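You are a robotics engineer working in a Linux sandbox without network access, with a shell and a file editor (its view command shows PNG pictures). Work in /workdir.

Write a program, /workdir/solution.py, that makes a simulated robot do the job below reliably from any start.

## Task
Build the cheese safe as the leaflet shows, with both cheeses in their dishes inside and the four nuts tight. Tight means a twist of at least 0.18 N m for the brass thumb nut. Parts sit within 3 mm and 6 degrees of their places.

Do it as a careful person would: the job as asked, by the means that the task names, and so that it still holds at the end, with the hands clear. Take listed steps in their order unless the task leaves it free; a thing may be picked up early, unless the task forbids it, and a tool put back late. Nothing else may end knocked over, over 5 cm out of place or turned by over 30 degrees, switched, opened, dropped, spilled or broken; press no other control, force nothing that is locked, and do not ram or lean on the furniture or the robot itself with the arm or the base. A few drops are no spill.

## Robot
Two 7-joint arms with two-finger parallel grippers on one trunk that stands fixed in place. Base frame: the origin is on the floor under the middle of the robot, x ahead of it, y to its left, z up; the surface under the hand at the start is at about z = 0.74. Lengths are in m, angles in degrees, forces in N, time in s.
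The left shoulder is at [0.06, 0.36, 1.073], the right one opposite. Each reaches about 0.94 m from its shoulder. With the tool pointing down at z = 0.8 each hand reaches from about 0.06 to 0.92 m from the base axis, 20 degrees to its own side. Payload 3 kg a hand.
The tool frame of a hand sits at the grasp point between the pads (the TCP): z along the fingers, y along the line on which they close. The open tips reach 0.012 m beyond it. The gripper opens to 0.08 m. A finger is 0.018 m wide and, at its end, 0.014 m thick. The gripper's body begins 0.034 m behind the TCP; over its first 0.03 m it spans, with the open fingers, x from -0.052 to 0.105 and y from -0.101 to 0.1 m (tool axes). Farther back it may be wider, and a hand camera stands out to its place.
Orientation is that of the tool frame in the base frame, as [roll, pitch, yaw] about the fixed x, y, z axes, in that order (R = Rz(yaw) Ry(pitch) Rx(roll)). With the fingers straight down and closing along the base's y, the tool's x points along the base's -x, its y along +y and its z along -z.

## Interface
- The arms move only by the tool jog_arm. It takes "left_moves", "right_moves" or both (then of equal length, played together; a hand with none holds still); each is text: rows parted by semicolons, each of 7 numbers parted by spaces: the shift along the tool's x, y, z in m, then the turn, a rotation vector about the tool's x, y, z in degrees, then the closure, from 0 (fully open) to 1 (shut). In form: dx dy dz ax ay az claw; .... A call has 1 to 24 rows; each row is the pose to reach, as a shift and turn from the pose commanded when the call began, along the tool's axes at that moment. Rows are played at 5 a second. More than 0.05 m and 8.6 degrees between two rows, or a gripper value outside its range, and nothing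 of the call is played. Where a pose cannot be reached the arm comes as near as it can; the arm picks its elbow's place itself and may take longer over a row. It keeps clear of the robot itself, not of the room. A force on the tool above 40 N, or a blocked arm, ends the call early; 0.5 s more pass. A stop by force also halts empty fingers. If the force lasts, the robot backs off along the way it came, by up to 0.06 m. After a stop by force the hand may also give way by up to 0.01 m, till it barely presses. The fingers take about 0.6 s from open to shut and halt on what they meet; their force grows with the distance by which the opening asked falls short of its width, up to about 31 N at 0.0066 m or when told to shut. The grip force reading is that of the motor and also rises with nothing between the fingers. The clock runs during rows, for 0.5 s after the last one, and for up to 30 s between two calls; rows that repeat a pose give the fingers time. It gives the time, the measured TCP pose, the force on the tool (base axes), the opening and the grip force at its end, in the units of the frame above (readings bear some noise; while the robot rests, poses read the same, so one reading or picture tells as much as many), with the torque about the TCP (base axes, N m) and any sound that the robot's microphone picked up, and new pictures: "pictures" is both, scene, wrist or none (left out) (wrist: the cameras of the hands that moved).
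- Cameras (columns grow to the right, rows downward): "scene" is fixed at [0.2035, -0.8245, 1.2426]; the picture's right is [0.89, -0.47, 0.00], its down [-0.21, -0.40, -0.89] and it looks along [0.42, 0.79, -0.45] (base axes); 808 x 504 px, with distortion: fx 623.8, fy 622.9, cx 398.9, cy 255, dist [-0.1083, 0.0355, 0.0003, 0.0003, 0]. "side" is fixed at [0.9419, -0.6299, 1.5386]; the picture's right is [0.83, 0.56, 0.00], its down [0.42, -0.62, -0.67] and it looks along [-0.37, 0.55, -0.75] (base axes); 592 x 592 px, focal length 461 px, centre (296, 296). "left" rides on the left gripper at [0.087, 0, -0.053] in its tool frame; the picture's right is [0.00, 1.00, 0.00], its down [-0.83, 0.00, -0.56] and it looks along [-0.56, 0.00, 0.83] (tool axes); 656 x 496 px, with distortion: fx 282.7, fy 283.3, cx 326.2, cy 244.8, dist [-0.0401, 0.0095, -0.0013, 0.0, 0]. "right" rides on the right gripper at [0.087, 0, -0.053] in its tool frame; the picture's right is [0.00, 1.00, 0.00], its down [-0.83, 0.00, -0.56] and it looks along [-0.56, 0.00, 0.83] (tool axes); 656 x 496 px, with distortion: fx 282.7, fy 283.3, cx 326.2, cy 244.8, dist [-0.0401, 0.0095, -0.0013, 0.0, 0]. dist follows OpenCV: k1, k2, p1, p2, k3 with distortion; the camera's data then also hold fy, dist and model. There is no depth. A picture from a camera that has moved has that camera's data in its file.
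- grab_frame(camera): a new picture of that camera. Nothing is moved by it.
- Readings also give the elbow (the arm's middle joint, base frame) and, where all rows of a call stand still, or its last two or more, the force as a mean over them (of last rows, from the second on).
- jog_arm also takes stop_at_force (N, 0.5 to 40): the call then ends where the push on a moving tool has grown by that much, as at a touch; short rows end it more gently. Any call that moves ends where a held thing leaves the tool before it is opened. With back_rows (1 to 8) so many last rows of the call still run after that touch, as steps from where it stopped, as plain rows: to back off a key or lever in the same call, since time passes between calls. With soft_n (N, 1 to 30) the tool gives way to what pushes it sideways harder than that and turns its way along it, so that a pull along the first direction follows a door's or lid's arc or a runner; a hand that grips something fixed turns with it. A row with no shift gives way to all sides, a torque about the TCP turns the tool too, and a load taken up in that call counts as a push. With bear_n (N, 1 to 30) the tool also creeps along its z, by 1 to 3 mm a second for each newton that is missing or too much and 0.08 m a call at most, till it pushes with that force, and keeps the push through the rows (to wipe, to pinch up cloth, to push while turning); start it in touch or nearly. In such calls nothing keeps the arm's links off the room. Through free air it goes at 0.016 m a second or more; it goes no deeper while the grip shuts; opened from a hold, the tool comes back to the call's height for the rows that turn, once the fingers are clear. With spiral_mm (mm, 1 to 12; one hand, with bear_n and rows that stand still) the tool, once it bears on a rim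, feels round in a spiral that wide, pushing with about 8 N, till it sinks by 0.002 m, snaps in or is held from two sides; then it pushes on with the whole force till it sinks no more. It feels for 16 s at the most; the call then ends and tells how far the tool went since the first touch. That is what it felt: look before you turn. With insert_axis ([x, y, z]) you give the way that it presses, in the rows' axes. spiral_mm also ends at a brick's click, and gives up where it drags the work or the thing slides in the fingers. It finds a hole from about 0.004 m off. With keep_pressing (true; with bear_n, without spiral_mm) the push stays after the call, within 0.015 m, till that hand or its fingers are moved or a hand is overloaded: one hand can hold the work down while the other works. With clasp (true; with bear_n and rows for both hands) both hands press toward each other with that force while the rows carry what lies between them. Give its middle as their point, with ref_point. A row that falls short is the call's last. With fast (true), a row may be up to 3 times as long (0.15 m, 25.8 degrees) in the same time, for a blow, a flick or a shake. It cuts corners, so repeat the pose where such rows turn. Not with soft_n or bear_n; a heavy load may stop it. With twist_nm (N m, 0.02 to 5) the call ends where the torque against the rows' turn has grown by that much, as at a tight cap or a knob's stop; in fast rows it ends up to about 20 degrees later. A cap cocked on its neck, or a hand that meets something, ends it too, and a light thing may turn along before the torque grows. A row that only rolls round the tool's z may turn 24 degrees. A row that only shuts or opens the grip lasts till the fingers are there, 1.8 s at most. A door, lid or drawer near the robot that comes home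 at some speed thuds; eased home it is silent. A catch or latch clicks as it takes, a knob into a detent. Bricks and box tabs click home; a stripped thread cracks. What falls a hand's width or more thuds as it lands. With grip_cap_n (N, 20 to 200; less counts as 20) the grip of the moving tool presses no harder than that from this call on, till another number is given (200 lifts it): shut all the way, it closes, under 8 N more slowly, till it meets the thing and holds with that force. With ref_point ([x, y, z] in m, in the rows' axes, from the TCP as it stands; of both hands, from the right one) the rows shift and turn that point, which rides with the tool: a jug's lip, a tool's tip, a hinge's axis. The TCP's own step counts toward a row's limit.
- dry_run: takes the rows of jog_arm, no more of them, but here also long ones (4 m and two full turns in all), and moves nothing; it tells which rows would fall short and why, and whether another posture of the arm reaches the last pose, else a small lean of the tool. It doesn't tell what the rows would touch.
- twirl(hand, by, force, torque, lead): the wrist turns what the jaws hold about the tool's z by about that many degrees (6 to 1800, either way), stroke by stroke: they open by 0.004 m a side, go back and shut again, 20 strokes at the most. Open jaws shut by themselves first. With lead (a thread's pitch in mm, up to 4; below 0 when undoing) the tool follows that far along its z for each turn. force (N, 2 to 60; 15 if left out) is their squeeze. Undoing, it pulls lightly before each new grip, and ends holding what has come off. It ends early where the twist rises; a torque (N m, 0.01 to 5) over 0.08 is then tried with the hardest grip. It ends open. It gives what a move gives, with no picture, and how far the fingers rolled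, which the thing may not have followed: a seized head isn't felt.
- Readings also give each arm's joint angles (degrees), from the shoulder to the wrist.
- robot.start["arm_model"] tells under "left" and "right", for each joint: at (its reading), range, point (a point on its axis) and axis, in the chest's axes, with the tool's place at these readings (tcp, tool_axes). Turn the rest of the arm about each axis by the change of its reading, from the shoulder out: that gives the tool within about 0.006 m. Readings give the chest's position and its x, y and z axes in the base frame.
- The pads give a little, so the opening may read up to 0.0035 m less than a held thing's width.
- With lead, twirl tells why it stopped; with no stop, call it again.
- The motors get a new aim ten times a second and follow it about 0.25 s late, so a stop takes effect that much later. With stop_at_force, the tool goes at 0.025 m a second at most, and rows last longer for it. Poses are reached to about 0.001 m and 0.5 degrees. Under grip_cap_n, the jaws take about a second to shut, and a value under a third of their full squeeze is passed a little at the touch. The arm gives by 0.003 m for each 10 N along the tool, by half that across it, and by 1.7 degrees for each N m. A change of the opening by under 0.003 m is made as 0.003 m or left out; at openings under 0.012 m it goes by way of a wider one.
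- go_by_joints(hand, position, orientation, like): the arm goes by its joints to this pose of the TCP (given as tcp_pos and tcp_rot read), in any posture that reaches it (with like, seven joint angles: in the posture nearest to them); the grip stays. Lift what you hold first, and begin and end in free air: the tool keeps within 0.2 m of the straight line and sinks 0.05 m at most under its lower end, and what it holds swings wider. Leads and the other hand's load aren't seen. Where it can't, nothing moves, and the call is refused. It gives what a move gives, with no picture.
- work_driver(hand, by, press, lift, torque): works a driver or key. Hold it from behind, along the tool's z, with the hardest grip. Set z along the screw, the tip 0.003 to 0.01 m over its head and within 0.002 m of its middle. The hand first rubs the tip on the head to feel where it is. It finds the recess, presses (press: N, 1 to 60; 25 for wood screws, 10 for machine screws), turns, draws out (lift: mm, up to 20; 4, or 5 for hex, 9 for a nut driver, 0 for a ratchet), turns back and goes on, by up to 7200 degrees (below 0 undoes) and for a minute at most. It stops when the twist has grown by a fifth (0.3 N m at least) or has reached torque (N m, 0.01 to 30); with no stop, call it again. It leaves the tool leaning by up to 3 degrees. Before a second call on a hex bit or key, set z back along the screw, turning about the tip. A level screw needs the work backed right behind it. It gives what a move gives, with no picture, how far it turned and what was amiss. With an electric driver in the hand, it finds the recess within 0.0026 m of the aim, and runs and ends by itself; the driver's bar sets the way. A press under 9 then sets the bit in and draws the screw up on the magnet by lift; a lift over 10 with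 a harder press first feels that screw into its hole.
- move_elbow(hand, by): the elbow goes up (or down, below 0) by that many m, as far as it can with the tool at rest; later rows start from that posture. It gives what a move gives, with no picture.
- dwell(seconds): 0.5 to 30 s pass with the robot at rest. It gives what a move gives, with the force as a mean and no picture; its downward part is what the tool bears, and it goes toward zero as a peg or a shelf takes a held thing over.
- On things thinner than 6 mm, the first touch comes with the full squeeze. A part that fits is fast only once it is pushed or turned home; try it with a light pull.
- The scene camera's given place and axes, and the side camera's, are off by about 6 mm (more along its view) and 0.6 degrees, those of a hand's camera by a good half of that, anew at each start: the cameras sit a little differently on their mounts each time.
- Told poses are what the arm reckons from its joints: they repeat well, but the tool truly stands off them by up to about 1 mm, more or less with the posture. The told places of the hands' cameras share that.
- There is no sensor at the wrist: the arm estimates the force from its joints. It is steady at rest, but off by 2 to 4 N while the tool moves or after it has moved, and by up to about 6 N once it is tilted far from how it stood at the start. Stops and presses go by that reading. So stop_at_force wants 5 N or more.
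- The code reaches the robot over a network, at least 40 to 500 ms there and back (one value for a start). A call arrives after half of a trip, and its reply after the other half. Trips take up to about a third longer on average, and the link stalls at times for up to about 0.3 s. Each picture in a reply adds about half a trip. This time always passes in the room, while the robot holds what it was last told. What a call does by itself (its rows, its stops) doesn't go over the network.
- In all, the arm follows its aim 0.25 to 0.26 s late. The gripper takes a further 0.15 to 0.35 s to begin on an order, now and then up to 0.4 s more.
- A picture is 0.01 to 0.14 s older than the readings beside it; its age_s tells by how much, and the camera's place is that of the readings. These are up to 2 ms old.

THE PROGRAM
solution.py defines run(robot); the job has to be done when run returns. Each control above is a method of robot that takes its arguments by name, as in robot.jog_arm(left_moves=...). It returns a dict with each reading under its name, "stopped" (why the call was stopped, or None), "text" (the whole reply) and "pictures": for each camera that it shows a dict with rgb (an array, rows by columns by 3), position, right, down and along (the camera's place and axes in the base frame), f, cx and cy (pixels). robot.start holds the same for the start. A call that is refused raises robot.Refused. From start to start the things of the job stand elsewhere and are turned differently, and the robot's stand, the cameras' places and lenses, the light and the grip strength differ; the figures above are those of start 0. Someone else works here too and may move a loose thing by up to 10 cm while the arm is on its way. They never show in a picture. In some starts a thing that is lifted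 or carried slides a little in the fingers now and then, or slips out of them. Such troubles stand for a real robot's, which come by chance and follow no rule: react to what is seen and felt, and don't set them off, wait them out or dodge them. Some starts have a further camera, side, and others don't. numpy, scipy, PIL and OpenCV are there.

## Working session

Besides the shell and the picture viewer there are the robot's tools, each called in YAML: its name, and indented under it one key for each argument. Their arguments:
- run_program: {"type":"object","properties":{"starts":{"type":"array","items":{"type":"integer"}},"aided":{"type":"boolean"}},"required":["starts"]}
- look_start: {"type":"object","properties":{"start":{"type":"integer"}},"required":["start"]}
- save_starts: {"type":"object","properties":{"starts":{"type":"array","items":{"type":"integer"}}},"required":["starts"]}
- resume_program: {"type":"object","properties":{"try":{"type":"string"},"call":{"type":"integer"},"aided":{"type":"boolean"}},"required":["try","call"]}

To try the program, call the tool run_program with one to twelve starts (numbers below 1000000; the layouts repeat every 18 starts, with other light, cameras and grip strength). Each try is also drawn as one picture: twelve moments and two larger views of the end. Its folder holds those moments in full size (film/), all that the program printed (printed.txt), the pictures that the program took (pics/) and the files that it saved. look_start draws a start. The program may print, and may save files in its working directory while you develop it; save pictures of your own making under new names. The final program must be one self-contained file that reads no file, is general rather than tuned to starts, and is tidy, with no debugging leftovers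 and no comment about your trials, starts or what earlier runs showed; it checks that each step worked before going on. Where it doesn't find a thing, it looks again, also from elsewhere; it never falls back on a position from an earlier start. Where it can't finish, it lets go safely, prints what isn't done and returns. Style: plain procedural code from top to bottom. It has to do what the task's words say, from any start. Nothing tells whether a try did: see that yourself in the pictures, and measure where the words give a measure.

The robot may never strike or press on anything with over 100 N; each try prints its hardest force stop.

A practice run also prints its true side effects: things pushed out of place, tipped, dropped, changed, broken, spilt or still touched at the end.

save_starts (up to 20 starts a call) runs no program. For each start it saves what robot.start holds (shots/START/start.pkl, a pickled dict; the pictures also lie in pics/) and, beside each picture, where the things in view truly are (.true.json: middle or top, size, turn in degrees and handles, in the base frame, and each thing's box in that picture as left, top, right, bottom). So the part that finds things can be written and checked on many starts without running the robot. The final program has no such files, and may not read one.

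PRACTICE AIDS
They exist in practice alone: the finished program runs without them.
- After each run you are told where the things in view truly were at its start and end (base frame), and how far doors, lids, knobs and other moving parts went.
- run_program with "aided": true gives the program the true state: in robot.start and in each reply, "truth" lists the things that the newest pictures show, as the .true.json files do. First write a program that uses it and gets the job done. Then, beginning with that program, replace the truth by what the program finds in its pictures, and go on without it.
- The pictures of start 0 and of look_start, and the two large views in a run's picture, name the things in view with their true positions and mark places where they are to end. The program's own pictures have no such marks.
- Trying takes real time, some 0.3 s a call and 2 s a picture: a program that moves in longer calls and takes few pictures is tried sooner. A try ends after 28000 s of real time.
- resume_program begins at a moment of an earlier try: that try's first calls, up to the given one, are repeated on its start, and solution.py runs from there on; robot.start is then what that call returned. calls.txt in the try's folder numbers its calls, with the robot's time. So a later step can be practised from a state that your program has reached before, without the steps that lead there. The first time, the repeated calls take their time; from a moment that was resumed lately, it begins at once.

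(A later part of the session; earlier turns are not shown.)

```bash
cd /workdir && cat src/h_handle.py
```

```text
# ---------------------------------------------------------------- keeping track of the safe

def safe_outline(eye):
    """The base and the posts on it."""
    outlines = [base_outline(eye)]
    for part in parts("post", True):
        seat = inverse(now["base"]) @ part["pose"]
        outlines.append(placed(seat, post_outline(apply(inverse(seat), eye))))
    return np.vstack(outlines)


def move_safe(motion):
    for part in parts(done=True):
        part["pose"] = motion @ part["pose"]
    now["base"] = motion @ now["base"]


def cores(group):
    """The parts' boxes, shrunk so that they don't hide their own outlines."""
    return [(frame, half - 0.0025) for frame, half in bodies(group)]


def find_safe(view, solids=()):
    """Measures the safe, first where it was last seen and then further around. Returns whether it was found."""
    roofs = parts("roof", True)
    shape, before = (roof_outline, roofs[0]["pose"]) if roofs else (safe_outline, now["base"])
    level = pose_of((*before[:2, 3], TABLE + ROOF_TOP * len(roofs)), yaw_of(before))
    for wide in (False, True):
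        guess = scan_wide([view], shape, level, solids) if wide else level
        motion = guess @ inverse(level)
        hiding = [(motion @ frame, half) for frame, half in cores(parts("nut" if roofs else None, True))] + list(solids)
        pose, share = fit([view], shape, scan_near([view], shape, guess, 0.008, 1, hiding),
                          (0.002, 0.002, 0.001, 0, 0, 1), (3, 2, 1.5), hiding)
        if share > 0.5:
            move_safe(pose @ inverse(before))
            if roofs:
                now["base"] = fit([view], tips_outline, now["base"], (0.0007, 0.0007, 0, 0, 0, 0.3), (3, 2, 1.5), hiding)[0]
            return True
    return False


def over_safe(hand, goal, height):
    """The tool at this height, turned as at the goal, where its camera sees all of the safe."""
    pose = raised(goal, height)
    eye, aim = apply(pose, now["mount"][hand][:3, 3]), pose[:3, :3] @ (-0.38, 0, 0.92)
    seen = eye + aim * (TABLE + 0.06 - eye[2]) / aim[2]
    return within_reach(hand, shifted(pose, (now["base"][:3, 3] - seen) * (1, 1, 0)))


def inspect(hand, pose):
    """Measures the safe with the empty hand over it, turned as at the pose. Returns the view, or None."""
    now["opening"][hand] = OPEN
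    for height in (0.27, 0.36):
        before = now["base"]
        goal = over_safe(hand, tool_pose(pose[:3, 3], heading(pose)), TABLE + height)
        if gap(tool(hand), before) < 0.15:
            move(hand, within_reach(hand, raised(tool(hand), TABLE + 0.21), 0.003), goal, settle=1)
        else:
            travel(hand, goal)
        view = look(hand)
        if find_safe(view) and (height > 0.3 or gap(now["base"], before) < 0.03):
            return view
    return None


# ---------------------------------------------------------------- taking a part

HOVER = 0.05
TOUCH = 8.0


def descent(start, goal, contacts=()):
    """Poses straight down to the goal, close together around the heights over it at which a touch may come."""
    path, height = [], start[2, 3] - goal[2, 3]
    while height > 0 or not path:
        slow = any(-0.006 < height - contact < 0.008 for contact in contacts)
        height = max(0.0, height - (0.002 if slow else 0.005))
        path.append(shifted(goal, height * UP))
    return path


def lower(hand, goal, contacts=()):
    return play({hand: descent(tool(hand), goal, contacts)}, stop_at_force=TOUCH)


def holding(hand, across):
    return abs(width(hand) - across + 0.001) < 0.003


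def still_holding(plan):
    play({plan["hand"]: [tool(plan["hand"])] * 3})
    return holding(plan["hand"], plan["grip"]["width"])


def let_go(hand, opening):
    set_fingers(hand, opening)
    move(hand, within_reach(hand, shifted(tool(hand), 0.03 * UP), 0.003), stride=0.015)


def find_again(part, hand):
    """Looks for a part that has left its place, first from over that place and then from the lookouts."""
    kind, centre, views = part["kind"], part["pose"][:3, 3], []
    now["opening"][hand] = OPEN
    for turn in (0, -80):
        goal = tool_pose((*centre[:2], TABLE + 0.32), bearing(hand, centre) + turn * SIDE[hand])
        travel(hand, within_reach(hand, goal))
        views.append(look(hand))
    area = centre[:2] - 0.32, centre[:2] + 0.32
    for index in range(2):
        for pose in search(kind, views, 2, area, obstacles(part)) if kind in TOPS else ():
            pose, share = standing(kind, views, pose, obstacles(part))
            if share > 0.5:
                part["pose"] = handle_along_x(views, pose) if kind == "roof" else pose
                return True
        views, area = views + look_around(index), WORKSPACE
    return False


def viewpoint(hand, part, pick):
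    """Where the hand stops to look before it takes the part. A panel shows best from a little aside."""
    aside = pick[:3, 1] * np.sign(pick[:3, 1] @ (now["shoulder"][hand] - pick[:3, 3]))
    return within_reach(hand, shifted(pick, HOVER * UP + 0.025 * aside * (part["kind"] in FLAT)), 0.003)


def grasp(part, plan):
    """From the viewpoint, takes hold of the part and draws it up. Returns whether it came along."""
    kind, hand, grip, goal = part["kind"], plan["hand"], plan["grip"], part["pose"] @ plan["pick"]
    now["opening"][hand] = grip["opening"]
    if move(hand, shifted(goal, 0.025 * UP), settle=2) and lower(hand, goal):
        set_fingers(hand, 0.0, grip_cap_n=20 if kind == "cheese" else 200)
        if (holding(hand, grip["width"]) and move(hand, shifted(goal, 0.03 * UP), stride=0.01)
                and move(hand, shifted(goal, LIFT[kind] * UP))):
            return True
    let_go(hand, grip["opening"])
    return False


def take(part, targets):
    """Picks the part up for one of the targets. Returns the plan for it, or None."""
    kind = part["kind"]
    for _ in range(8):
        plan = plan_for(part, targets)
        if plan is None:
            return None
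        hand, before = plan["hand"], part["pose"]
        now["opening"][hand] = OPEN
        if not travel(hand, viewpoint(hand, part, before @ plan["pick"])):
            continue
        view = look(hand)
        pose, share = standing(kind, [view], before, obstacles(part), 0.003 if kind == "board" else 0.008)
        if share < (0.35 if kind == "board" else 0.5):
            if not find_again(part, hand):
                return None
            continue
        part["pose"] = grooves_along_xy(view, pose)[0] if kind == "post" else pose
        if abs(wrap(yaw_of(part["pose"]) - yaw_of(before))) < 20 and grasp(part, plan):
            return plan
    return None


# ---------------------------------------------------------------- putting a part down

# The heights at which the parts first meet the safe as they come down.
ENTRY = {"cheese": DISH_RIM, "post": ROD_TOP, "panel": PLATE_TOP + POST_LENGTH, "board": PLATE_TOP + POST_LENGTH,
         "roof": ROD_TOP, "nut": ROD_TOP}


def load_of(kind, held):
    """Points around the held part's underside, in the tool's frame."""
    return apply(held, footprint(0.02) / 0.02 * (*HALVES[kind], 0) - HEIGHTS[kind] * UP)


def in_hand(view, kind, held):
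    """The pose of the held part in the tool's frame. It may have slid between the pads."""
    def outline(eye):
        return placed(held, OUTLINES[kind](apply(inverse(held), eye)))

    turn = 0 if kind in ("nut", "cheese") else 0.5
    pose, share = fit([view], outline, view["tool"], (0.002, 0.0005, 0.002, turn, 2, turn), (8, 4, 2, 1.5))
    return inverse(view["tool"]) @ pose @ held


def set_down(part, plan, goal):
    """Carries the held part till the tool is at the goal, and lets go. Returns False if it was lost on the way."""
    kind, hand = part["kind"], plan["hand"]
    arrived = travel(hand, within_reach(hand, shifted(goal, LIFT[kind] * UP), 0.003), load_of(kind, plan["held"]))
    if arrived or still_holding(plan):
        arrived = move(hand, shifted(goal, (LIFT[kind] - 0.02) * UP), settle=1)
        lower(hand, shifted(goal, -0.001 * UP), (0.002,))
    part["pose"] = (goal if arrived else tool(hand)) @ inverse(plan["pick"])
    let_go(hand, plan["grip"]["opening"])
    return arrived


def corner_first(seat, held, entry):
    """Tool poses that bring one lower corner of a panel into its groove, then swing the other one in."""
    end = np.sign(held[0, 0])
    corner = pose_of((end * PANEL_HALF, 0, -PANEL_HEIGHT))
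    steps = ((-0.003, 0.012, 4), (-0.003, -0.006, 4), (0.002, -0.006, 4), (0.002, -0.008, 0), (0, -0.02, 0))
    return [seat @ corner @ nudge((end * out, 0, entry + height, 0, end * np.radians(pitch), 0))
            @ inverse(corner) @ inverse(held) for out, height, pitch in steps]


def insert(kind, hand, seat, held, feel):
    """Lowers the held part into its seat. With feel, the hand searches around where the part comes down on a rim."""
    goal, entry = seat @ inverse(held), TABLE + ENTRY[kind] + HEIGHTS[kind] - seat[2, 3]
    way = corner_first(seat, held, entry) if kind in FLAT else [shifted(goal, (entry + 0.012) * UP)]
    if not move(hand, raised(way[0], tool(hand)[2, 3]), way[0], settle=1):
        return False
    if way[1:] and not move(hand, *way[1:], stride=0.002, stop_at_force=TOUCH):
        return False
    for _ in range(3):
        lower(hand, shifted(goal, -0.001 * UP), (entry, 0.004))
        if tool(hand)[2, 3] - goal[2, 3] < 0.003:
            return True
        if not feel or gap(tool(hand), seat @ inverse(held)) > 0.005:
            break
        play({hand: [tool(hand)] * 2}, bear_n=8, spiral_mm=4, insert_axis=(-tool(hand)[2, :3]).tolist())
        goal = shifted(goal, (tool(hand) - goal)[:3, 3] * (1, 1, 0))
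    return False


def put(part, plan, seat):
    """Brings the held part to a seat, given in the base's frame. Returns whether it went in."""
    kind, hand = part["kind"], plan["hand"]
    rise = max(ROD_TOP, ROOF_TOP + HANDLE_HEIGHT * (kind == "nut")) + HEIGHTS[kind] - seat[2, 3] + 0.025
    for attempt in range(1 if kind in FLAT else 3):
        above = shifted(now["base"] @ seat @ inverse(plan["held"]), rise * UP)
        watch = above if kind == "roof" else over_safe(hand, above, TABLE + 0.26 * (kind == "nut"))
        if attempt:
            arrived = move(hand, raised(tool(hand), above[2, 3]), stride=0.01) and move(hand, watch, settle=1)
        else:
            arrived = travel(hand, watch, load_of(kind, plan["held"]))
        if arrived:
            view = look(hand)
            plan["held"] = in_hand(view, kind, plan["held"])
            if ((kind == "roof" or find_safe(view, body(kind, tool(hand) @ plan["held"])))
                    and insert(kind, hand, now["base"] @ seat, plan["held"], attempt > 0 and kind != "cheese")
                    and holding(hand, plan["grip"]["width"])):
                return True
        if not still_holding(plan):
            return False
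    move(hand, raised(tool(hand), above[2, 3]), stride=0.01)
    return False


def sits(part, hand):
    """Looks whether the part is where its seat is. If so, it counts as done."""
    kind, seat = part["kind"], inverse(now["base"]) @ part["pose"]
    part["done"] = True
    view = inspect(hand, tool(hand))
    turn = 0 if kind in ("cheese", "nut") else 2
    if view is not None:
        pose, share = fit([view], OUTLINES[kind], now["base"] @ seat, (0.002, 0.002, 0.002, 0, 0, turn), (6, 3, 2, 1.5),
                          cores(parts(done=True)))
    part["done"] = view is not None and share > 0.3 and np.linalg.norm((pose - now["base"] @ seat)[:3, 3]) < 0.004
    return part["done"]


def fit_part(part):
    """Takes a part to a free seat. Returns whether it sits there."""
    kind = part["kind"]
    for _ in range(4):
        if kind == "roof":
            inspect(min(HANDS, key=lambda hand: gap(rest_pose(hand), part["pose"])), tool_pose(UP, 0))
        base = now["base"]
        plan = take(part, free_seats(kind))
        if plan is None:
            return False
        hand, seat, origin = plan["hand"], inverse(base) @ plan["target"], part["pose"] @ plan["pick"]
        if put(part, plan, seat):
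            let_go(hand, plan["grip"]["opening"])
            part["pose"] = now["base"] @ seat
            if sits(part, hand):
                return True
        elif not holding(hand, plan["grip"]["width"]):
            part["pose"] = tool(hand) @ plan["held"]
        elif set_down(part, plan, origin):
            continue
        if not find_again(part, hand):
            return False
    return False


# ---------------------------------------------------------------- making room

def set_aside(part, keep_clear=()):
    """Moves a part to a free place on the table. Returns whether it got there."""
    for _ in range(3):
        plan = take(part, free_spots(part, keep_clear))
        if plan is None:
            return False
        if set_down(part, plan, plan["target"] @ inverse(plan["held"])):
            return True
        if not find_again(part, plan["hand"]):
            return False
    return False


def slide_base(place):
    """Slides the base toward the place by the rims of its dishes, where these meet."""
    pinches = [tool_pose((0, 0, DISH_FLOOR + 0.0135 + 0.002 * (tilt != 0)), yaw, tilt)
               for yaw in (90, 270) for tilt in TILTS[:5]]
    options = []
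    for hand in HANDS:
        poses = [now["base"] @ pinch for pinch in pinches]
        costs = (pose_costs(hand, poses, [0.03] * len(poses), obstacles(), 0.1) + [lean_of(pose) / 5 for pose in poses]
                 + pose_costs(hand, [place @ pinch for pinch in pinches], [0.03] * len(poses),
                              now["fixtures"] + bodies(parts()), 0.1))
        options += [(cost, hand, pinch) for cost, pinch in zip(costs, pinches)]
    cost, hand, pinch = min(options, key=lambda option: option[0])
    if not np.isfinite(cost) or inspect(hand, now["base"] @ pinch) is None:
        return
    goal = now["base"] @ pinch
    now["opening"][hand] = 0.03
    if move(hand, within_reach(hand, raised(goal, TABLE + 0.2)), shifted(goal, 0.025 * UP), settle=1) and lower(hand, goal):
        set_fingers(hand, 0.0, grip_cap_n=200)
        if holding(hand, 0.01):
            move(hand, shifted(goal, (place - now["base"])[:3, 3] * (1, 1, 0)), stride=0.01, stop_at_force=25)
            move_safe(pose_of((tool(hand) - goal)[:3, 3] * (1, 1, 0)))
    let_go(hand, 0.03)
    inspect(hand, tool(hand))


def arrange():
    """Brings the base within easy reach of both hands, and moves parts that are in its way or would be shut in."""
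    place = shifted(now["base"], best_shift())
    for _ in range(4):
        shift = (place - now["base"])[:3, 3]
        if gap(place, now["base"]) > 0.012 and all(set_aside(part, swept(shift)) for part in in_the_way(shift)):
            slide_base(place)
    for part in parts("roof") + parts("nut"):
        if trouble_beside(now["base"], ways_to_take(part)) == HOPELESS:
            set_aside(part)


# ---------------------------------------------------------------- tightening a nut

TWIST = 0.3


def tighten(nut):
    """Screws down a nut that sits on its rod. Returns whether it is down and tight."""
    corner = CORNERS[np.argmin(np.linalg.norm(apply(now["base"], CORNERS) - nut["pose"][:3, 3], axis=1))]
    top = nut["pose"][:3, 3] - GRIP_DEPTH["nut"] * UP
    poses = {hand: tool_pose(top, bearing(hand, top) - 45 * SIDE[hand]) for hand in HANDS}
    hand = min(HANDS, key=lambda hand: 3 * gap(tool(hand), nut["pose"]) + pose_costs(hand, [poses[hand]], [0.045], [], 0.05))
    if gap(tool(hand), now["base"]) > 0.15 and inspect(hand, poses[hand]) is None:
        return False
    goal = shifted(poses[hand], (apply(now["base"], corner) - top) * (1, 1, 0))
    now["opening"][hand], tight = 0.045, False
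    if move(hand, shifted(goal, 0.04 * UP), shifted(goal, 0.02 * UP), settle=1) and lower(hand, goal):
        for _ in range(5):
            now["reply"] = now["robot"].twirl(hand=hand, by=1800, lead=1000 * NUT_PITCH, torque=TWIST, force=30)
            tight = "twist" in (now["reply"]["stopped"] or "")
            if now["reply"]["stopped"] or tool(hand)[2, 3] < TABLE + ROOF_TOP + 0.0125:
                break
    let_go(hand, 0.045)
    view = inspect(hand, tool(hand))
    if view is None:
        return False
    down = now["base"] @ pose_of(corner + (ROOF_TOP + NUT_HEIGHT) * UP)
    pose, share = fit([view], nut_outline, scan([view], nut_outline, [down], np.arange(-2, 12)[:, None] * 0.001 * UP),
                      (0.0007, 0.0007, 0.002, 0, 0, 0), (3, 2, 1.5))
    nut["pose"] = shifted(down, (pose - down)[2, 3] * UP)
    return tight and share > 0.4 and (pose - down)[2, 3] < 0.002
```

```bash
cd /workdir && cat src/c_vision.py src/d_shapes.py
```

```text
# ---------------------------------------------------------------- pictures

def camera_pose(picture):
    pose = pose_of(picture["position"])
    pose[:3, :3] = Rotation.from_matrix(np.stack([picture[axis] for axis in ("right", "down", "along")], 1)).as_matrix()
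    return pose


def view_of(name, picture):
    view = {"name": name, "rgb": cv2.GaussianBlur(picture["rgb"].astype(np.float32), (0, 0), 0.7) * now["balance"][name],
            "focal": np.array([picture["f"], picture.get("fy", picture["f"])]),
            "centre": np.array([picture["cx"], picture["cy"]]), "dist": picture.get("dist", np.zeros(5)),
            "told": camera_pose(picture), "solids": []}
    if name in HANDS:
        frame, half = tool(name), width(name) / 2
        view["tool"] = frame
        view["solids"] = [box(frame, (-0.022, -0.105, -0.11), (0.022, 0.105, -0.033))]
        for flip in (frame, frame @ pose_of((0, 0, 0), 180)):
            view["solids"] += [box(flip, (-0.009, half, -0.01), (0.009, half + 0.016, 0.012)),
                               box(flip, (-0.01, half + 0.004, -0.018), (0.01, half + 0.021, -0.004)),
                               box(flip, (-0.011, half + 0.004, -0.036), (0.011, half + 0.028, -0.016))]
    return view


def look(name):
    return view_of(name, now["robot"].grab_frame(camera=name)["pictures"][name])


def eye_of(view):
    return view["tool"] @ now["mount"][view["name"]] if "tool" in view else view["told"]


def project(view, eye, points):
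    """Pixels of the points, and whether they lie in the picture."""
    local = apply(inverse(eye), points)
    flat = local[..., :2] / np.maximum(local[..., 2:], 1e-3)
    x, y = flat[..., 0], flat[..., 1]
    k1, k2, p1, p2, _ = view["dist"]
    r2 = x * x + y * y
    radial = 1 + k1 * r2 + k2 * r2 * r2
    bent = np.stack([x * radial + 2 * p1 * x * y + p2 * (r2 + 2 * x * x),
                     y * radial + p1 * (r2 + 2 * y * y) + 2 * p2 * x * y], -1)
    pixels = np.clip(bent * view["focal"] + view["centre"], -5000, 5000)
    inside = (pixels > 3).all(-1) & (pixels < np.array(view["rgb"].shape[1::-1]) - 4).all(-1)
    return pixels, inside & (local[..., 2] > 0.02) & (r2 < 3)


def sample(view, pixels, method=cv2.INTER_LINEAR):
    """Colours at a two-dimensional array of pixels."""
    return cv2.remap(view["rgb"], pixels.astype(np.float32), None, method, borderMode=cv2.BORDER_REPLICATE)


def colours_at(view, points):
    """Colours at a two-dimensional array of points, and which of these points lie in the picture."""
    pixels, inside = project(view, eye_of(view), points)
    return sample(view, pixels), inside


def greenness(colours):
    """1 on the kit's green paint, 0 on wood, brass and white."""
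    red, green = colours[..., 0], colours[..., 1]
    return np.clip((green - red) / (green + red + 10) / 0.08, 0, 1)


def paleness(colours):
    """1 on white, grey and green, 0 on wood, brass and cheese."""
    return np.clip((colours[..., 2] / (colours[..., 0] + 3) - 0.56) / 0.14, 0, 1)


def woodness(colours):
    return (np.abs(colours / (colours[..., :1] + 1) - WOOD)[..., 1:] < (0.08, 0.11)).all(-1)


# ---------------------------------------------------------------- fitting outlines to pictures
# An outline is an array with a row for each point: place, direction along it, direction out of it, colour change.

def edge(start, end, out, change, count):
    start, end = np.array(start, float), np.array(end, float)
    points = start + (np.arange(count)[:, None] + 0.5) / count * (end - start)
    return np.hstack([points, np.tile(np.r_[unit(end - start), out, change], (count, 1))])


def ring(centre, radius, change, count):
    angles = np.arange(count) * 2 * np.pi / count
    out = np.stack([np.cos(angles), np.sin(angles), 0 * angles], 1)
    return np.hstack([centre + radius * out, np.cross(UP, out), out, np.tile(change, (count, 1))])


def facing(outline, eye):
    return ((eye - outline[:, :3]) * outline[:, 6:9]).sum(1) > 0


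def flanks(eye, centre, radius, low, high, change, count):
    """The two sides of an upright cylinder as the eye sees them."""
    toward = (eye - (*centre, 0)) * (1, 1, 0)
    distance = np.linalg.norm(toward)
    if distance < 1.5 * radius + 0.2 * (eye[2] - high):
        return np.zeros((0, 12))
    toward, cosine = toward / distance, radius / distance
    outs = [cosine * toward + sign * np.sqrt(1 - cosine ** 2) * np.cross(UP, toward) for sign in (1, -1)]
    return np.vstack([edge((*centre, low) + radius * out, (*centre, high) + radius * out, out, change, count)
                      for out in outs])


def block(eye, low, high, change, spacing, inner=ANY):
    """The edges of a box that the eye sees: its contour with the given change, the others with the inner one."""
    corners, parts = np.array([low, high], float), []
    for axis, ends in itertools.product(range(3), itertools.product((0, 1), repeat=2)):
        across = [(axis + 1) % 3, (axis + 2) % 3]
        start, end, out = corners[0].copy(), corners[1].copy(), np.zeros(3)
        start[across] = end[across] = corners[ends, across]
        out[across] = np.array(ends) * 2 - 1
        seen = ((eye - start) * out)[across] > 0
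        if seen.any():
            count = max(3, int((end[axis] - start[axis]) / spacing))
            trim = 0.001 * np.eye(3)[axis]
            parts.append(edge(start + trim, end - trim, out, inner if seen.all() else change, count))
    return np.vstack(parts)


def placed(pose, outline):
    turn = pose[:3, :3].T
    return np.hstack([apply(pose, outline[:, :3]), outline[:, 3:6] @ turn, outline[:, 6:9] @ turn, outline[:, 9:]])


def seen_outline(view, eye, shape, pose, solids):
    """The points of the outline that the view shows, their pixels and their outward normals there."""
    outline = shape(apply(inverse(pose), eye[:3, 3]))
    world = placed(pose, outline)
    pixels, inside = project(view, eye, world[:, :3])
    inside &= ~hidden(eye[:3, 3], world[:, :3], view["solids"] + list(solids), 0.001)
    outline, world, pixels = outline[inside], world[inside], pixels[inside]
    normals = unit(project(view, eye, world[:, :3] + 1e-4 * world[:, 3:6])[0] - pixels)[:, ::-1] * (1, -1)
    outward = ((project(view, eye, world[:, :3] + 1e-4 * world[:, 6:9])[0] - pixels) * normals).sum(1)
    return outline, pixels, normals * np.where(outward < 0, -1, 1)[:, None]


def edge_strength(steps, changes):
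    return np.where(changes.any(-1), (steps * changes).sum(-1), np.linalg.norm(steps, axis=-1))


def scan(views, shape, poses, shifts, solids=(), spread=1.3):
    """Of all the poses with all the shifts, the one at which most of the outline lies near edges (spread: pixels)."""
    scores = np.zeros((len(poses), len(shifts)))
    for view, (index, pose) in itertools.product(views, enumerate(poses)):
        eye = eye_of(view)
        outline, _, normals = seen_outline(view, eye, shape, pose, solids)
        if len(outline):
            pixels = project(view, eye, apply(pose, outline[:, :3]) + shifts[:, None])[0]
            inner, outer = (sample(view, pixels + out * normals) for out in (-spread, spread))
            strength = edge_strength(inner - outer, outline[:, 9:]) / (3 + 0.06 * outer.mean(-1))
            scores[index] += np.tanh(np.maximum(strength, 0) ** 2).sum(1) / np.sqrt(len(outline))
    index, shift = np.unravel_index(np.argmax(scores), scores.shape)
    return shifted(poses[index], shifts[shift])


def match_edges(view, eye, shape, pose, reach, solids):
    """Looks across each point of the outline for its edge. Returns points, pixels found, normals and found flags."""
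    outline, pixels, normals = seen_outline(view, eye, shape, pose, solids)
    if not len(outline):
        return outline[:, :3], pixels, normals, np.zeros(0, bool)
    offsets = np.arange(-reach - 1, reach + 1.01, 0.5)
    spots = pixels[:, None] + offsets[None, :, None] * normals[:, None]
    sideways = normals[:, None, ::-1] * (1, -1)
    profiles = sum(sample(view, spots + step * sideways, cv2.INTER_CUBIC) for step in (-1, 0, 1)) / 3
    strength = edge_strength(profiles[:, :-2] - profiles[:, 2:], outline[:, None, 9:])
    before, middle, after = strength[:, :-2], strength[:, 1:-1], strength[:, 2:]
    offsets = offsets[2:-2]
    peaks = (middle >= before) & (middle >= after) & (middle > 1.0 + 0.015 * profiles[:, 2:-2].mean(2))
    best = np.argmax(peaks * np.sqrt(np.abs(middle)) * np.exp(-0.5 * (offsets / reach) ** 2), 1)
    before, middle, after, found = (values[np.arange(len(best)), best] for values in (before, middle, after, peaks))
    offset = offsets[best] + found * 0.25 * (before - after) / np.minimum(before - 2 * middle + after, -1e-6)
    return outline[:, :3], pixels + offset[:, None] * normals, normals, found


def fit(views, shape, pose, doubt, reaches=(8, 4, 2, 1.5), solids=(), calibrate=False):
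    """Moves the pose till the shape's outline lies on the edges in the views.

    doubt tells how far the pose may be off: x, y, z in m, then roll, pitch, yaw in degrees. With calibrate, the
    camera's place on its hand is corrected as well, by the shape and by the fingers. Returns the pose and the share of
    the outline that was found.
    """
    doubt = np.r_[doubt[:3], np.radians(doubt[3:]), np.array([0.005] * 3 + [0.01] * 3) * calibrate]
    free = np.flatnonzero(doubt)
    state = np.zeros(12)

    def sights(guess):
        """For each outline in each view: the view, the camera's pose, the shape and the shape's pose."""
        eyes = [eye_of(view) @ nudge(guess[6:]) for view in views]
        return ([(view, eye, shape, pose @ nudge(guess[:6])) for view, eye in zip(views, eyes)]
                + [(dict(view, solids=[]), eye, fingers_outline, view["tool"])
                   for view, eye in zip(views, eyes) if calibrate and reach < 6])

    def misses(guess):
        return np.concatenate([((project(view, eye, apply(place, points))[0] - pixels) * normals).sum(1)
                               for (view, eye, _, place), (points, pixels, normals, _) in zip(sights(guess), matches)])

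    for reach in reaches:
        matches = [match_edges(*sight, reach, solids) for sight in sights(state)]
        found = np.concatenate([match[3] for match in matches])
        if found.sum() < 8:
            return pose, 0.0
        errors = misses(state)
        slopes = np.stack([(misses(state + 1e-5 * np.eye(12)[index]) - errors) / 1e-5 for index in free], 1)
        step = np.zeros(len(free))
        for scale in np.geomspace(reach, max(0.35, reach / 6), 8):
            weights = found / (1 + ((errors + slopes @ step) / scale) ** 2) ** 2
            step = -np.linalg.solve(slopes.T @ (slopes * weights[:, None]) + np.diag(doubt[free] ** -2.0),
                                    slopes.T @ (weights * errors) + state[free] / doubt[free] ** 2)
        state[free] += step
    share = float(np.mean(found & (np.abs(misses(state)) < 0.8)))
    if calibrate:
        now["mount"][views[0]["name"]] = now["mount"][views[0]["name"]] @ nudge(state[6:])
    return pose @ nudge(state[:6]), share


# ---------------------------------------------------------------- the parts' outlines and bodies
# The base counts from the middle of its underside, with x along the dishes. Every other part counts from the middle
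# of its top (the roof from that of its plate, with x along the handle). A post's grooves face its x and y.

def fingers_outline(eye):
    """The dark ends of the open fingers, in the tool's frame."""
    parts = []
    for sign in (1, -1):
        inner, outer = sign * (OPEN / 2 + 0.003), sign * (OPEN / 2 + 0.009)
        parts += [edge((0.009, inner, 0.0096), (0.009, outer, 0.0096), UP, DARK, 12),
                  edge((0.009, outer, 0.008), (0.009, outer, -0.005), (0, sign, 0), DARK, 12)]
    return np.vstack(parts)


def base_outline(eye):
    parts = []
    for sign in (1, -1):
        rim = ring((sign * DISH_RADIUS, 0, DISH_RIM), DISH_RADIUS, WHITE, 48)
        parts.append(rim[np.abs(rim[:, 0]) > 0.004])
    for quarter in range(4):
        turn = pose_of((0, 0, 0), 90 * quarter)
        local = apply(inverse(turn), eye)
        side = [edge((PLATE_HALF, -0.097, PLATE_EDGE), (PLATE_HALF, 0.097, PLATE_EDGE), (1, 0, 0),
                     DARK if local[0] < PLATE_HALF else LIGHT, 24),
                flanks(local, (ROD_OFFSET, ROD_OFFSET), ROD_RADIUS, ROD_TOP - 0.014, ROD_TOP - 0.002, GREY, 6)]
        parts.append(placed(turn, np.vstack(side)))
    return np.vstack(parts)


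def tips_outline(eye):
    """The rods' ends over the roof."""
    parts = []
    for corner in CORNERS:
        top = ring(corner + ROD_TOP * UP, ROD_RADIUS - 0.0007, NOT_GREEN, 10)
        parts += [top[~facing(top, eye)],
                  flanks(eye, corner[:2], ROD_RADIUS, ROD_TOP - 0.009, ROD_TOP - 0.001, NOT_GREEN, 8)]
    return np.vstack(parts)


def post_outline(eye):
    outline = block(eye, (-POST_HALF, -POST_HALF, -POST_LENGTH), (POST_HALF, POST_HALF, 0), GREEN, 0.0015)
    upright = np.abs(outline[:, 5]) > 0.5
    beside_groove = np.abs(outline[:, :2]).min(1) > 0.0055
    return outline[np.where(upright, np.arange(len(outline)) % 4 == 0, beside_groove)]


def panel_outline(eye, change=GREEN):
    low, high = (-PANEL_HALF, -PANEL_THICK / 2, 0.0005 - PANEL_HEIGHT), (PANEL_HALF, PANEL_THICK / 2, -0.0005)
    outline = block(eye, low, high, change, 0.004)
    return np.vstack([outline] + [outline[np.abs(outline[:, 4]) > 0.5]] * 2)


def board_outline(eye):
    return panel_outline(eye, ANY)


def roof_outline(eye):
    parts = [block(eye, (-ROOF_HALF, -ROOF_HALF, -ROOF_THICK), (ROOF_HALF, ROOF_HALF, 0), GREEN, 0.006, LIGHT)]
    outline = np.vstack(parts + [ring(corner, ROOF_HOLE, DARK, 10) for corner in CORNERS])
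    half = np.array([HANDLE_HALF - 0.0015, HANDLE_THICK / 2 - 0.0003, 0])
    handle = block(eye, -half, half + (HANDLE_HEIGHT - 0.0013) * UP, NOT_GREEN, 0.003)
    return np.vstack([outline[~hidden(eye, outline[:, :3], body("roof", np.eye(4))[1:], 0.001)],
                      handle[handle[:, 9:].any(1)]])


def cheese_outline(eye):
    """The edge of the top, and the contour of the rest."""
    parts = [flanks(eye, (0, 0), CHEESE_RADIUS, CHEESE_PROFILE[3, 1], CHEESE_PROFILE[2, 1], ANY, 6)]
    for index, (radius, height) in enumerate(CHEESE_PROFILE[1:-1]):
        circle = ring((0, 0, height), radius, ANY, 60)
        above, below = (((eye - circle[:, :3]) * (run * UP - rise * circle[:, 6:9])).sum(1) > 0
                        for run, rise in np.diff(CHEESE_PROFILE[index:index + 3], axis=0))
        parts.append(circle[(above != below) | (above & (index == 0))])
    return np.vstack(parts)


def nut_outline(eye):
    foot = ring((0, 0, -NUT_KNURL), NUT_RADIUS, ANY, 32)
    return np.vstack([ring((0, 0, 0), NUT_RADIUS, ANY, 40), ring((0, 0, -0.0007), NUT_HOLE, DARK, 16),
                      foot[facing(foot, eye)], flanks(eye, (0, 0), NUT_RADIUS, -NUT_KNURL, 0, ANY, 6)])


OUTLINES = {"base": base_outline, "post": post_outline, "panel": panel_outline, "board": board_outline,
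            "roof": roof_outline, "cheese": cheese_outline, "nut": nut_outline}
HEIGHTS = {"post": POST_LENGTH, "panel": PANEL_HEIGHT, "board": PANEL_HEIGHT, "roof": ROOF_THICK,
           "cheese": CHEESE_HEIGHT, "nut": NUT_HEIGHT}
HALVES = {"post": (POST_HALF, POST_HALF), "panel": (PANEL_HALF, PANEL_THICK / 2), "board": (PANEL_HALF, PANEL_THICK / 2),
          "roof": (ROOF_HALF, ROOF_HALF), "cheese": (CHEESE_RADIUS, CHEESE_RADIUS), "nut": (NUT_RADIUS, NUT_RADIUS)}


def body(kind, pose):
    """The boxes that a part fills."""
    if kind == "base":
        rods = [box(pose @ pose_of(corner), (-ROD_RADIUS, -ROD_RADIUS, 0), (ROD_RADIUS, ROD_RADIUS, ROD_TOP))
                for corner in CORNERS]
        return [box(pose, (-PLATE_HALF, -PLATE_HALF, 0), (PLATE_HALF, PLATE_HALF, PLATE_TOP))] + rods
    if kind == "safe":
        return [box(pose, (-ROOF_HALF, -ROOF_HALF, 0), (ROOF_HALF, ROOF_HALF, ROD_TOP + 0.004))]
    if kind == "leaflet":
        sheet = pose @ nudge(np.radians([0, 0, 0, -LEAFLET_LEAN, 0, 0]))
        return [box(sheet, (-LEAFLET_HALF, 0, 0), (LEAFLET_HALF, 0.02, LEAFLET_HEIGHT)),
                box(pose, (-LEAFLET_HALF, 0, 0), (LEAFLET_HALF, 0.21, 0.005)),
                box(pose, (-LEAFLET_HALF, 0.1, 0), (LEAFLET_HALF, 0.21, 0.15))]
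    if kind == "stand":
        return [box(pose, (-0.117, -0.027, -HOLDER_FLOOR - POST_LENGTH), (0.117, 0.027, -POST_LENGTH))]
    if kind == "rack":
        return [box(pose, (-0.092, -0.097, -HOLDER_FLOOR - PANEL_HEIGHT), (0.092, 0.097, 0.025 - PANEL_HEIGHT))]
    x, y = HALVES[kind]
    boxes = [box(pose, (-x, -y, -HEIGHTS[kind]), (x, y, 0))]
    if kind == "roof":
        boxes.append(box(pose, (-HANDLE_HALF, -HANDLE_THICK / 2, 0), (HANDLE_HALF, HANDLE_THICK / 2, HANDLE_HEIGHT)))
    return boxes
```

```bash
cd /workdir && cat src/e_search.py src/f_survey.py
```

```text
# ---------------------------------------------------------------- finding things on the table

TOPS = {"base": 0.0, "leaflet": 0.0, "stand": HOLDER_FLOOR + POST_LENGTH, "rack": HOLDER_FLOOR + PANEL_HEIGHT,
        "roof": ROOF_THICK, "cheese": CHEESE_HEIGHT, "nut": NUT_HEIGHT}
LEAST_LIKENESS = {"base": 0.5, "leaflet": 0.35, "stand": 0.4, "rack": 0.4, "roof": 0.6, "cheese": 0.35, "nut": 0.45}
WORKSPACE = ((0.2, -0.75), (1.1, 0.75))
CELL = 0.002


def grid_over(area):
    xs, ys = (np.arange(low, high, CELL) for low, high in zip(*area))
    return np.stack(np.meshgrid(xs, ys, [TABLE], indexing="ij"), -1)[:, :, 0]


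def plan_view(view, grid, height, solids=()):
    """The view as it falls on a level plane, and how much it is worth at each place there."""
    points, eye = grid + height * UP, eye_of(view)[:3, 3]
    colours, inside = colours_at(view, points)
    behind = hidden(eye, points[::3, ::3], view["solids"] + list(solids), 0.002)
    behind = ndimage.binary_dilation(behind).repeat(3, 0).repeat(3, 1)[:grid.shape[0], :grid.shape[1]]
    rays = points - eye
    steep = np.maximum(0, -unit(rays)[..., 2] - 0.3)
    return colours, (inside & ~behind) * steep / np.maximum(np.linalg.norm(rays, axis=-1), 0.3)


def blend(views, grid, height, measure, solids=()):
    """The mean over the views of some measure of their plan views."""
    total, worth = 0.0, 0.05
    for view in views:
        colours, weight = plan_view(view, grid, height, solids)
        total, worth = total + measure(colours) * weight, worth + weight
    return (total / worth).astype(np.float32)


def stencil(size, angle=0.0):
    """Coordinates of the cells around a place, along axes turned by the angle."""
    x, y = np.meshgrid(*[np.arange(-round(size / CELL), round(size / CELL) + 1) * CELL] * 2, indexing="ij")
    cos, sin = np.cos(np.radians(angle)), np.sin(np.radians(angle))
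    return cos * x + sin * y, cos * y - sin * x


def correlate(picture, weights):
    return cv2.filter2D(picture.astype(np.float32), -1, weights.astype(np.float32), borderType=cv2.BORDER_CONSTANT)


def stand_out(picture, inside, around):
    return correlate(picture, inside / inside.sum() - around / around.sum())


def roundness(colours, radius):
    """How much of a circle of this radius shows around each place."""
    logs = np.log(colours + 10)
    dx, dy = (cv2.Sobel(logs, cv2.CV_32F, *order) / 8 for order in ((0, 1), (1, 0)))
    power = (dx * dx + dy * dy).sum(2) + 0.03 ** 2
    x, y = stencil(radius + 2 * CELL)
    band = np.exp(-0.5 * ((np.hypot(x, y) - radius) / (0.6 * CELL)) ** 2)
    doubled = 2 * np.arctan2(y, x)
    return (correlate((dx * dx - dy * dy).sum(2) / power, band * np.cos(doubled))
            + correlate(2 * (dx * dy).sum(2) / power, band * np.sin(doubled))) / band.sum()


def nut_likeness(colours):
    radius = np.hypot(*stencil(NUT_RADIUS))
    hole = -stand_out(np.log(colours.sum(2) + 30), radius < 0.003, (radius > 0.006) & (radius < 0.011))
    return roundness(colours, NUT_RADIUS) * (0.6 + np.clip(hole, 0, 0.6)) * (1 - greenness(colours))


def cheese_likeness(colours):
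    radius = np.hypot(*stencil(CHEESE_RADIUS))
    inside = (radius < 0.018) / (radius < 0.018).sum()
    yellow = (paleness(colours) < 0.3) & (colours[..., 1] > 0.72 * colours[..., 0])
    return roundness(colours, CHEESE_RADIUS - 0.001) * correlate(yellow, inside)


def pattern(kind, angle):
    """The cells that the thing covers when seen from above, and those around it."""
    u, v = stencil(0.27 if kind == "leaflet" else 0.17, angle)
    along, across = np.abs(u), np.abs(v)
    square = np.maximum(along, across)
    if kind == "base":
        dish = np.hypot(along - DISH_RADIUS, across)
        return dish < DISH_RADIUS - 0.002, (dish > DISH_RADIUS + 0.004) & (square < 0.08)
    if kind == "stand":
        post = np.maximum(np.abs(np.abs(along - POST_PITCH) - POST_PITCH / 2), across)
        return post < POST_HALF, (post > POST_HALF + 0.004) & (post < POST_PITCH / 2)
    if kind == "rack":
        across = np.minimum(across, np.abs(across - PANEL_PITCH))
        return ((along < PANEL_HALF) & (across < 0.003),
                (along < PANEL_HALF + 0.02) & (across < 0.022) & ((across > 0.009) | (along > PANEL_HALF + 0.003)))
    if kind == "leaflet":
        return ((along < LEAFLET_HALF) & (v > 0) & (v < 0.03),
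                (along < LEAFLET_HALF + 0.05) & (v > -0.015) & (v < np.where(along > LEAFLET_HALF + 0.005, 0.03, -0.003)))
    return square < ROOF_HALF, (square > ROOF_HALF + 0.004) & (square < ROOF_HALF + 0.016)


def likeness(kind, views, grid, solids):
    """Maps of how well the thing matches at each place, one for each turn of it that is tried."""
    if kind in ("nut", "cheese"):
        return [(0, blend(views, grid, TOPS[kind], nut_likeness if kind == "nut" else cheese_likeness, solids))]
    if kind == "leaflet":
        paper, wood = (blend(views, grid, 0.0, measure, solids) for measure in (paleness, woodness))
        patterns = ((angle, *pattern(kind, angle)) for angle in range(0, 360, 4))
        return ((angle, correlate(paper, inside / inside.sum()) * correlate(wood, around / around.sum()))
                for angle, inside, around in patterns)
    if kind == "base":
        picture = blend(views, grid, DISH_RIM, lambda colours: paleness(colours) * (1 - greenness(colours)))
    elif kind == "stand":
        picture = np.min([blend(views, grid, TOPS[kind] - drop, greenness) for drop in (0.002, 0.04, 0.08)], 0)
    else:
        picture = blend(views, grid, TOPS[kind] - 0.002, greenness)
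    angles = range(0, 90 if kind == "roof" else 180, 6 if kind == "base" else 2)
    return ((angle, stand_out(picture, *pattern(kind, angle))) for angle in angles)


def search(kind, views, count, area=WORKSPACE, solids=()):
    """The places most like the thing, outside the given boxes, the best first."""
    grid = grid_over(area)
    scores, angles = np.zeros(grid.shape[:2]), np.zeros(grid.shape[:2])
    for angle, score in likeness(kind, views, grid, solids):
        angles[score > scores] = angle
        scores = np.maximum(scores, score)
    scores[floor_distance(solids, grid) < 0.005] = 0
    places = []
    while len(places) < count and scores.max() > LEAST_LIKENESS[kind]:
        best = np.unravel_index(np.argmax(scores), scores.shape)
        places.append(pose_of(grid[best] + TOPS[kind] * UP, angles[best]))
        scores[floor_distance(body(kind, places[-1]), grid) < 0.02] = 0
    return places


def scan_near(views, shape, pose, span, step, solids):
    """The best match within the span of the pose, and within two steps of its turn."""
    turns = [pose @ pose_of((0, 0, 0), turn) for turn in np.unique(step * np.arange(-2, 3))]
    shifts = np.array([(x, y, 0) for x, y in itertools.product(np.linspace(-span, span, 17), repeat=2)])
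    return scan(views, shape, turns, shifts, solids)


def scan_wide(views, shape, pose, solids):
    """A rough match within a hand's length of the pose."""
    turns = [pose @ pose_of((0, 0, 0), turn) for turn in range(-20, 21, 4)]
    shifts = np.array([(x, y, 0) for x, y in itertools.product(np.linspace(-0.12, 0.12, 49), repeat=2)])
    return scan(views, lambda eye: shape(eye)[::2], turns, shifts, solids, 3)


def standing(kind, views, pose, solids=(), span=0.008):
    """Fits a part that stands at its height within the span of the pose given."""
    step = {"nut": 0, "cheese": 0, "post": 3}.get(kind, 1)
    pose = scan_near(views, OUTLINES[kind], pose, span, step, solids)
    return fit(views, OUTLINES[kind], pose, (0.002, 0.002, 0, 0, 0, step), (3, 2, 1.5), solids)


def handle_along_x(views, roof):
    """The roof's pose, turned so that x runs along its handle."""
    bar = np.array([[(x, 0, HANDLE_HEIGHT) for x in np.linspace(-0.025, 0.025, 11)]])
    turns = [roof, roof @ pose_of((0, 0, 0), 90)]
    return min(turns, key=lambda turn: sum((greenness(colours) * inside).sum() for colours, inside in
                                           (colours_at(view, apply(turn, bar)) for view in views)))


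def grooves_along_xy(view, post):
    """The post's pose, turned so that its grooves face x and y, and how clearly they show."""
    def patch(x, y):
        spots = np.array([[(x + dx, y + dy, 0) for dx in (-0.001, 0, 0.001) for dy in (-0.001, 0, 0.001)]])
        return np.log(colours_at(view, apply(post, spots))[0][0] + 10)

    paint = np.median(np.vstack([patch(x, y) for x in (-0.009, 0.009) for y in (-0.009, 0.009)]), 0)
    odd = [np.abs(patch(x, y) - paint).mean() for x, y in ((0.009, 0), (0, 0.009), (-0.009, 0), (0, -0.009))]
    along_x, along_y = odd[0] - odd[2], odd[1] - odd[3]
    yaw = np.degrees(np.arctan2(np.sign(along_y), np.sign(along_x))) - 45
    return post @ pose_of((0, 0, 0), yaw), min(abs(along_x), abs(along_y))


def board_beside(views, panels):
    """The back board stands in the rack's last slot, at one end of the row of gauze panels."""
    ends = [panel @ pose_of((0, y, 0)) for panel, y in ((panels[0], -PANEL_PITCH), (panels[-1], PANEL_PITCH))]
    solids = [solid for panel in panels for solid in body("panel", panel)]
    return max(ends, key=lambda end: standing("board", views, end, solids, 0.002)[1])


def table_margin(views, solids):
    """A map of how far each place lies inside the table's edge."""
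    grid = grid_over(WORKSPACE)
    top = (blend(views, grid, 0.0, woodness) > 0.4) | (floor_distance(solids, grid) < 0.03)
    top = ndimage.binary_fill_holes(ndimage.binary_opening(ndimage.binary_closing(top, iterations=4), iterations=8))
    return ndimage.distance_transform_edt(top) * CELL


def margin_at(points):
    cells = ((np.asarray(points)[..., :2] - WORKSPACE[0]) / CELL).round().astype(int)
    cells = np.clip(cells, 0, np.array(now["margin"].shape) - 1)
    return now["margin"][cells[..., 0], cells[..., 1]]


# ---------------------------------------------------------------- the first look around

# Places from which both hands look at the table: x, y on their own side, height over the table, yaw, tilt.
LOOKOUTS = ((0.74, 0.3, 0.38, 0, -15), (0.42, 0.36, 0.41, 0, -20), (0.6, 0.22, 0.36, -50, -10),
            (0.72, 0.36, 0.33, -110, -10), (0.45, 0.3, 0.34, 40, -10))


def parts(kind=None, done=None):
    return [part for part in now["parts"] if kind in (None, part["kind"]) and done in (None, part["done"])]


def bodies(group):
    return [solid for part in group for solid in body(part["kind"], part["pose"])]


def obstacles(but=None):
    """The boxes of everything on the table but the part given."""
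    return now["fixtures"] + body("base", now["base"]) + bodies(part for part in parts() if part is not but)


def look_around(index):
    x, y, height, yaw, tilt = LOOKOUTS[index]
    for hand in HANDS:
        if tool(hand)[1, 3] * SIDE[hand] < 0.1:
            rest(hand)
    goals = {hand: tool_pose((x, y * SIDE[hand], TABLE + height), yaw * SIDE[hand], tilt) for hand in HANDS}
    move_both({hand: within_reach(hand, goal) for hand, goal in goals.items()}, settle=1)
    return [look(hand) for hand in HANDS]


def balance_colours(views):
    grid = grid_over(((0.4, -0.45), (0.85, 0.45)))[::4, ::4]
    for hand in HANDS:
        own = [view for view in views if view["name"] == hand]
        colours = np.vstack([colours[weight > 0] for colours, weight in (plan_view(view, grid, 0.0) for view in own)])
        now["balance"][hand] = (WOOD / np.median((colours + 1) / (colours[:, :1] + 1), 0)).astype(np.float32)
        for view in own:
            view["rgb"] *= now["balance"][hand]


def find_base(views):
    fits = [standing("base", views, pose, span=0.01) for pose in search("base", views, 3)]
    return max(fits, key=lambda result: result[1])[0] if fits else None


def look_at_base(hand):
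    """Views of the base with the hand turned and shifted in several ways."""
    views, centre = [], now["base"][:3, 3]
    rest(OTHER[hand])
    for turn, aside, height in ((40, 0, 0.215), (-40, 0.08, 0.27), (-40, -0.08, 0.3), (-120, 0, 0.215)):
        goal = tool_pose(centre + height * UP, bearing(hand, centre) + turn * SIDE[hand]) @ pose_of((0, aside, 0))
        goal, level = within_reach(hand, goal, 0.03), 0 if views else TRAVEL_HEIGHT
        move(hand, raised(tool(hand), level), raised(goal, level), goal, settle=1)
        views.append(look(hand))
    return views


def calibrate(hand, views):
    """Finds from these views of the base where the hand's camera really sits. Returns whether that worked."""
    mount = now["mount"][hand]
    pose, share = fit(views, base_outline, now["base"], (0.01, 0.01, 0, 0, 0, 3), (12, 8, 5, 4, 3, 2, 1.5), calibrate=True)
    if share > 0.72:
        now["base"] = pose
    else:
        now["mount"][hand] = mount
    return share > 0.72


def find_parts(views):
    """Lists the kit's parts and what else stands in the way. Returns whether all of the kit was found."""
    now["parts"], now["fixtures"] = [], []
    beside = now["base"][1, 3]
    for leaflet in search("leaflet", views, 1, ((0.2, beside - 0.45), (1.15, beside + 0.45)), obstacles()):
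        now["fixtures"] += body("leaflet", leaflet)
    for thing, count in (("roof", 1), ("stand", 1), ("rack", 1), ("cheese", 2), ("nut", 4)):
        solids = obstacles()
        poses = search(thing, views, count, solids=solids)
        if len(poses) < count:
            print("Not found yet:", thing)
            return False
        kind = {"stand": "post", "rack": "panel"}.get(thing, thing)
        if thing == "stand":
            now["fixtures"] += body("stand", poses[0])
            poses = [poses[0] @ pose_of((step * POST_PITCH, 0, 0)) for step in (-1.5, -0.5, 0.5, 1.5)]
        if thing == "rack":
            poses = [poses[0] @ pose_of((0, step * PANEL_PITCH, 0)) for step in (-1, 0, 1)]
        poses = [standing(kind, views, pose, solids)[0] for pose in poses]
        if thing == "roof":
            poses = [handle_along_x(views, poses[0])]
        now["parts"] += [{"kind": kind, "pose": pose, "done": False} for pose in poses]
        if thing == "rack":
            board = board_beside(views, poses)
            now["parts"].append({"kind": "board", "pose": board, "done": False})
            now["fixtures"] += body("rack", shifted(poses[1], (board - poses[1])[:3, 3] / 4))
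    now["margin"] = table_margin(views, obstacles())
    return True


def survey(start):
    """Finds the base, calibrates both hand cameras on it and finds the parts. Looks from more places if need be."""
    views = [view_of(hand, start["pictures"][hand]) for hand in HANDS] + look_around(0) + look_around(1)
    balance_colours(views)
    now["base"], waiting = find_base(views), list(HANDS)
    for index in range(2, len(LOOKOUTS) + 1):
        while waiting and now["base"] is not None:
            views += look_at_base(waiting[0])
            if not calibrate(waiting[0], views[-4:]):
                break
            waiting.pop(0)
        if not waiting and find_parts(views):
            return True
        if index < len(LOOKOUTS):
            views += look_around(index)
            now["base"] = find_base(views[-3:]) if waiting else now["base"]
    return False
```

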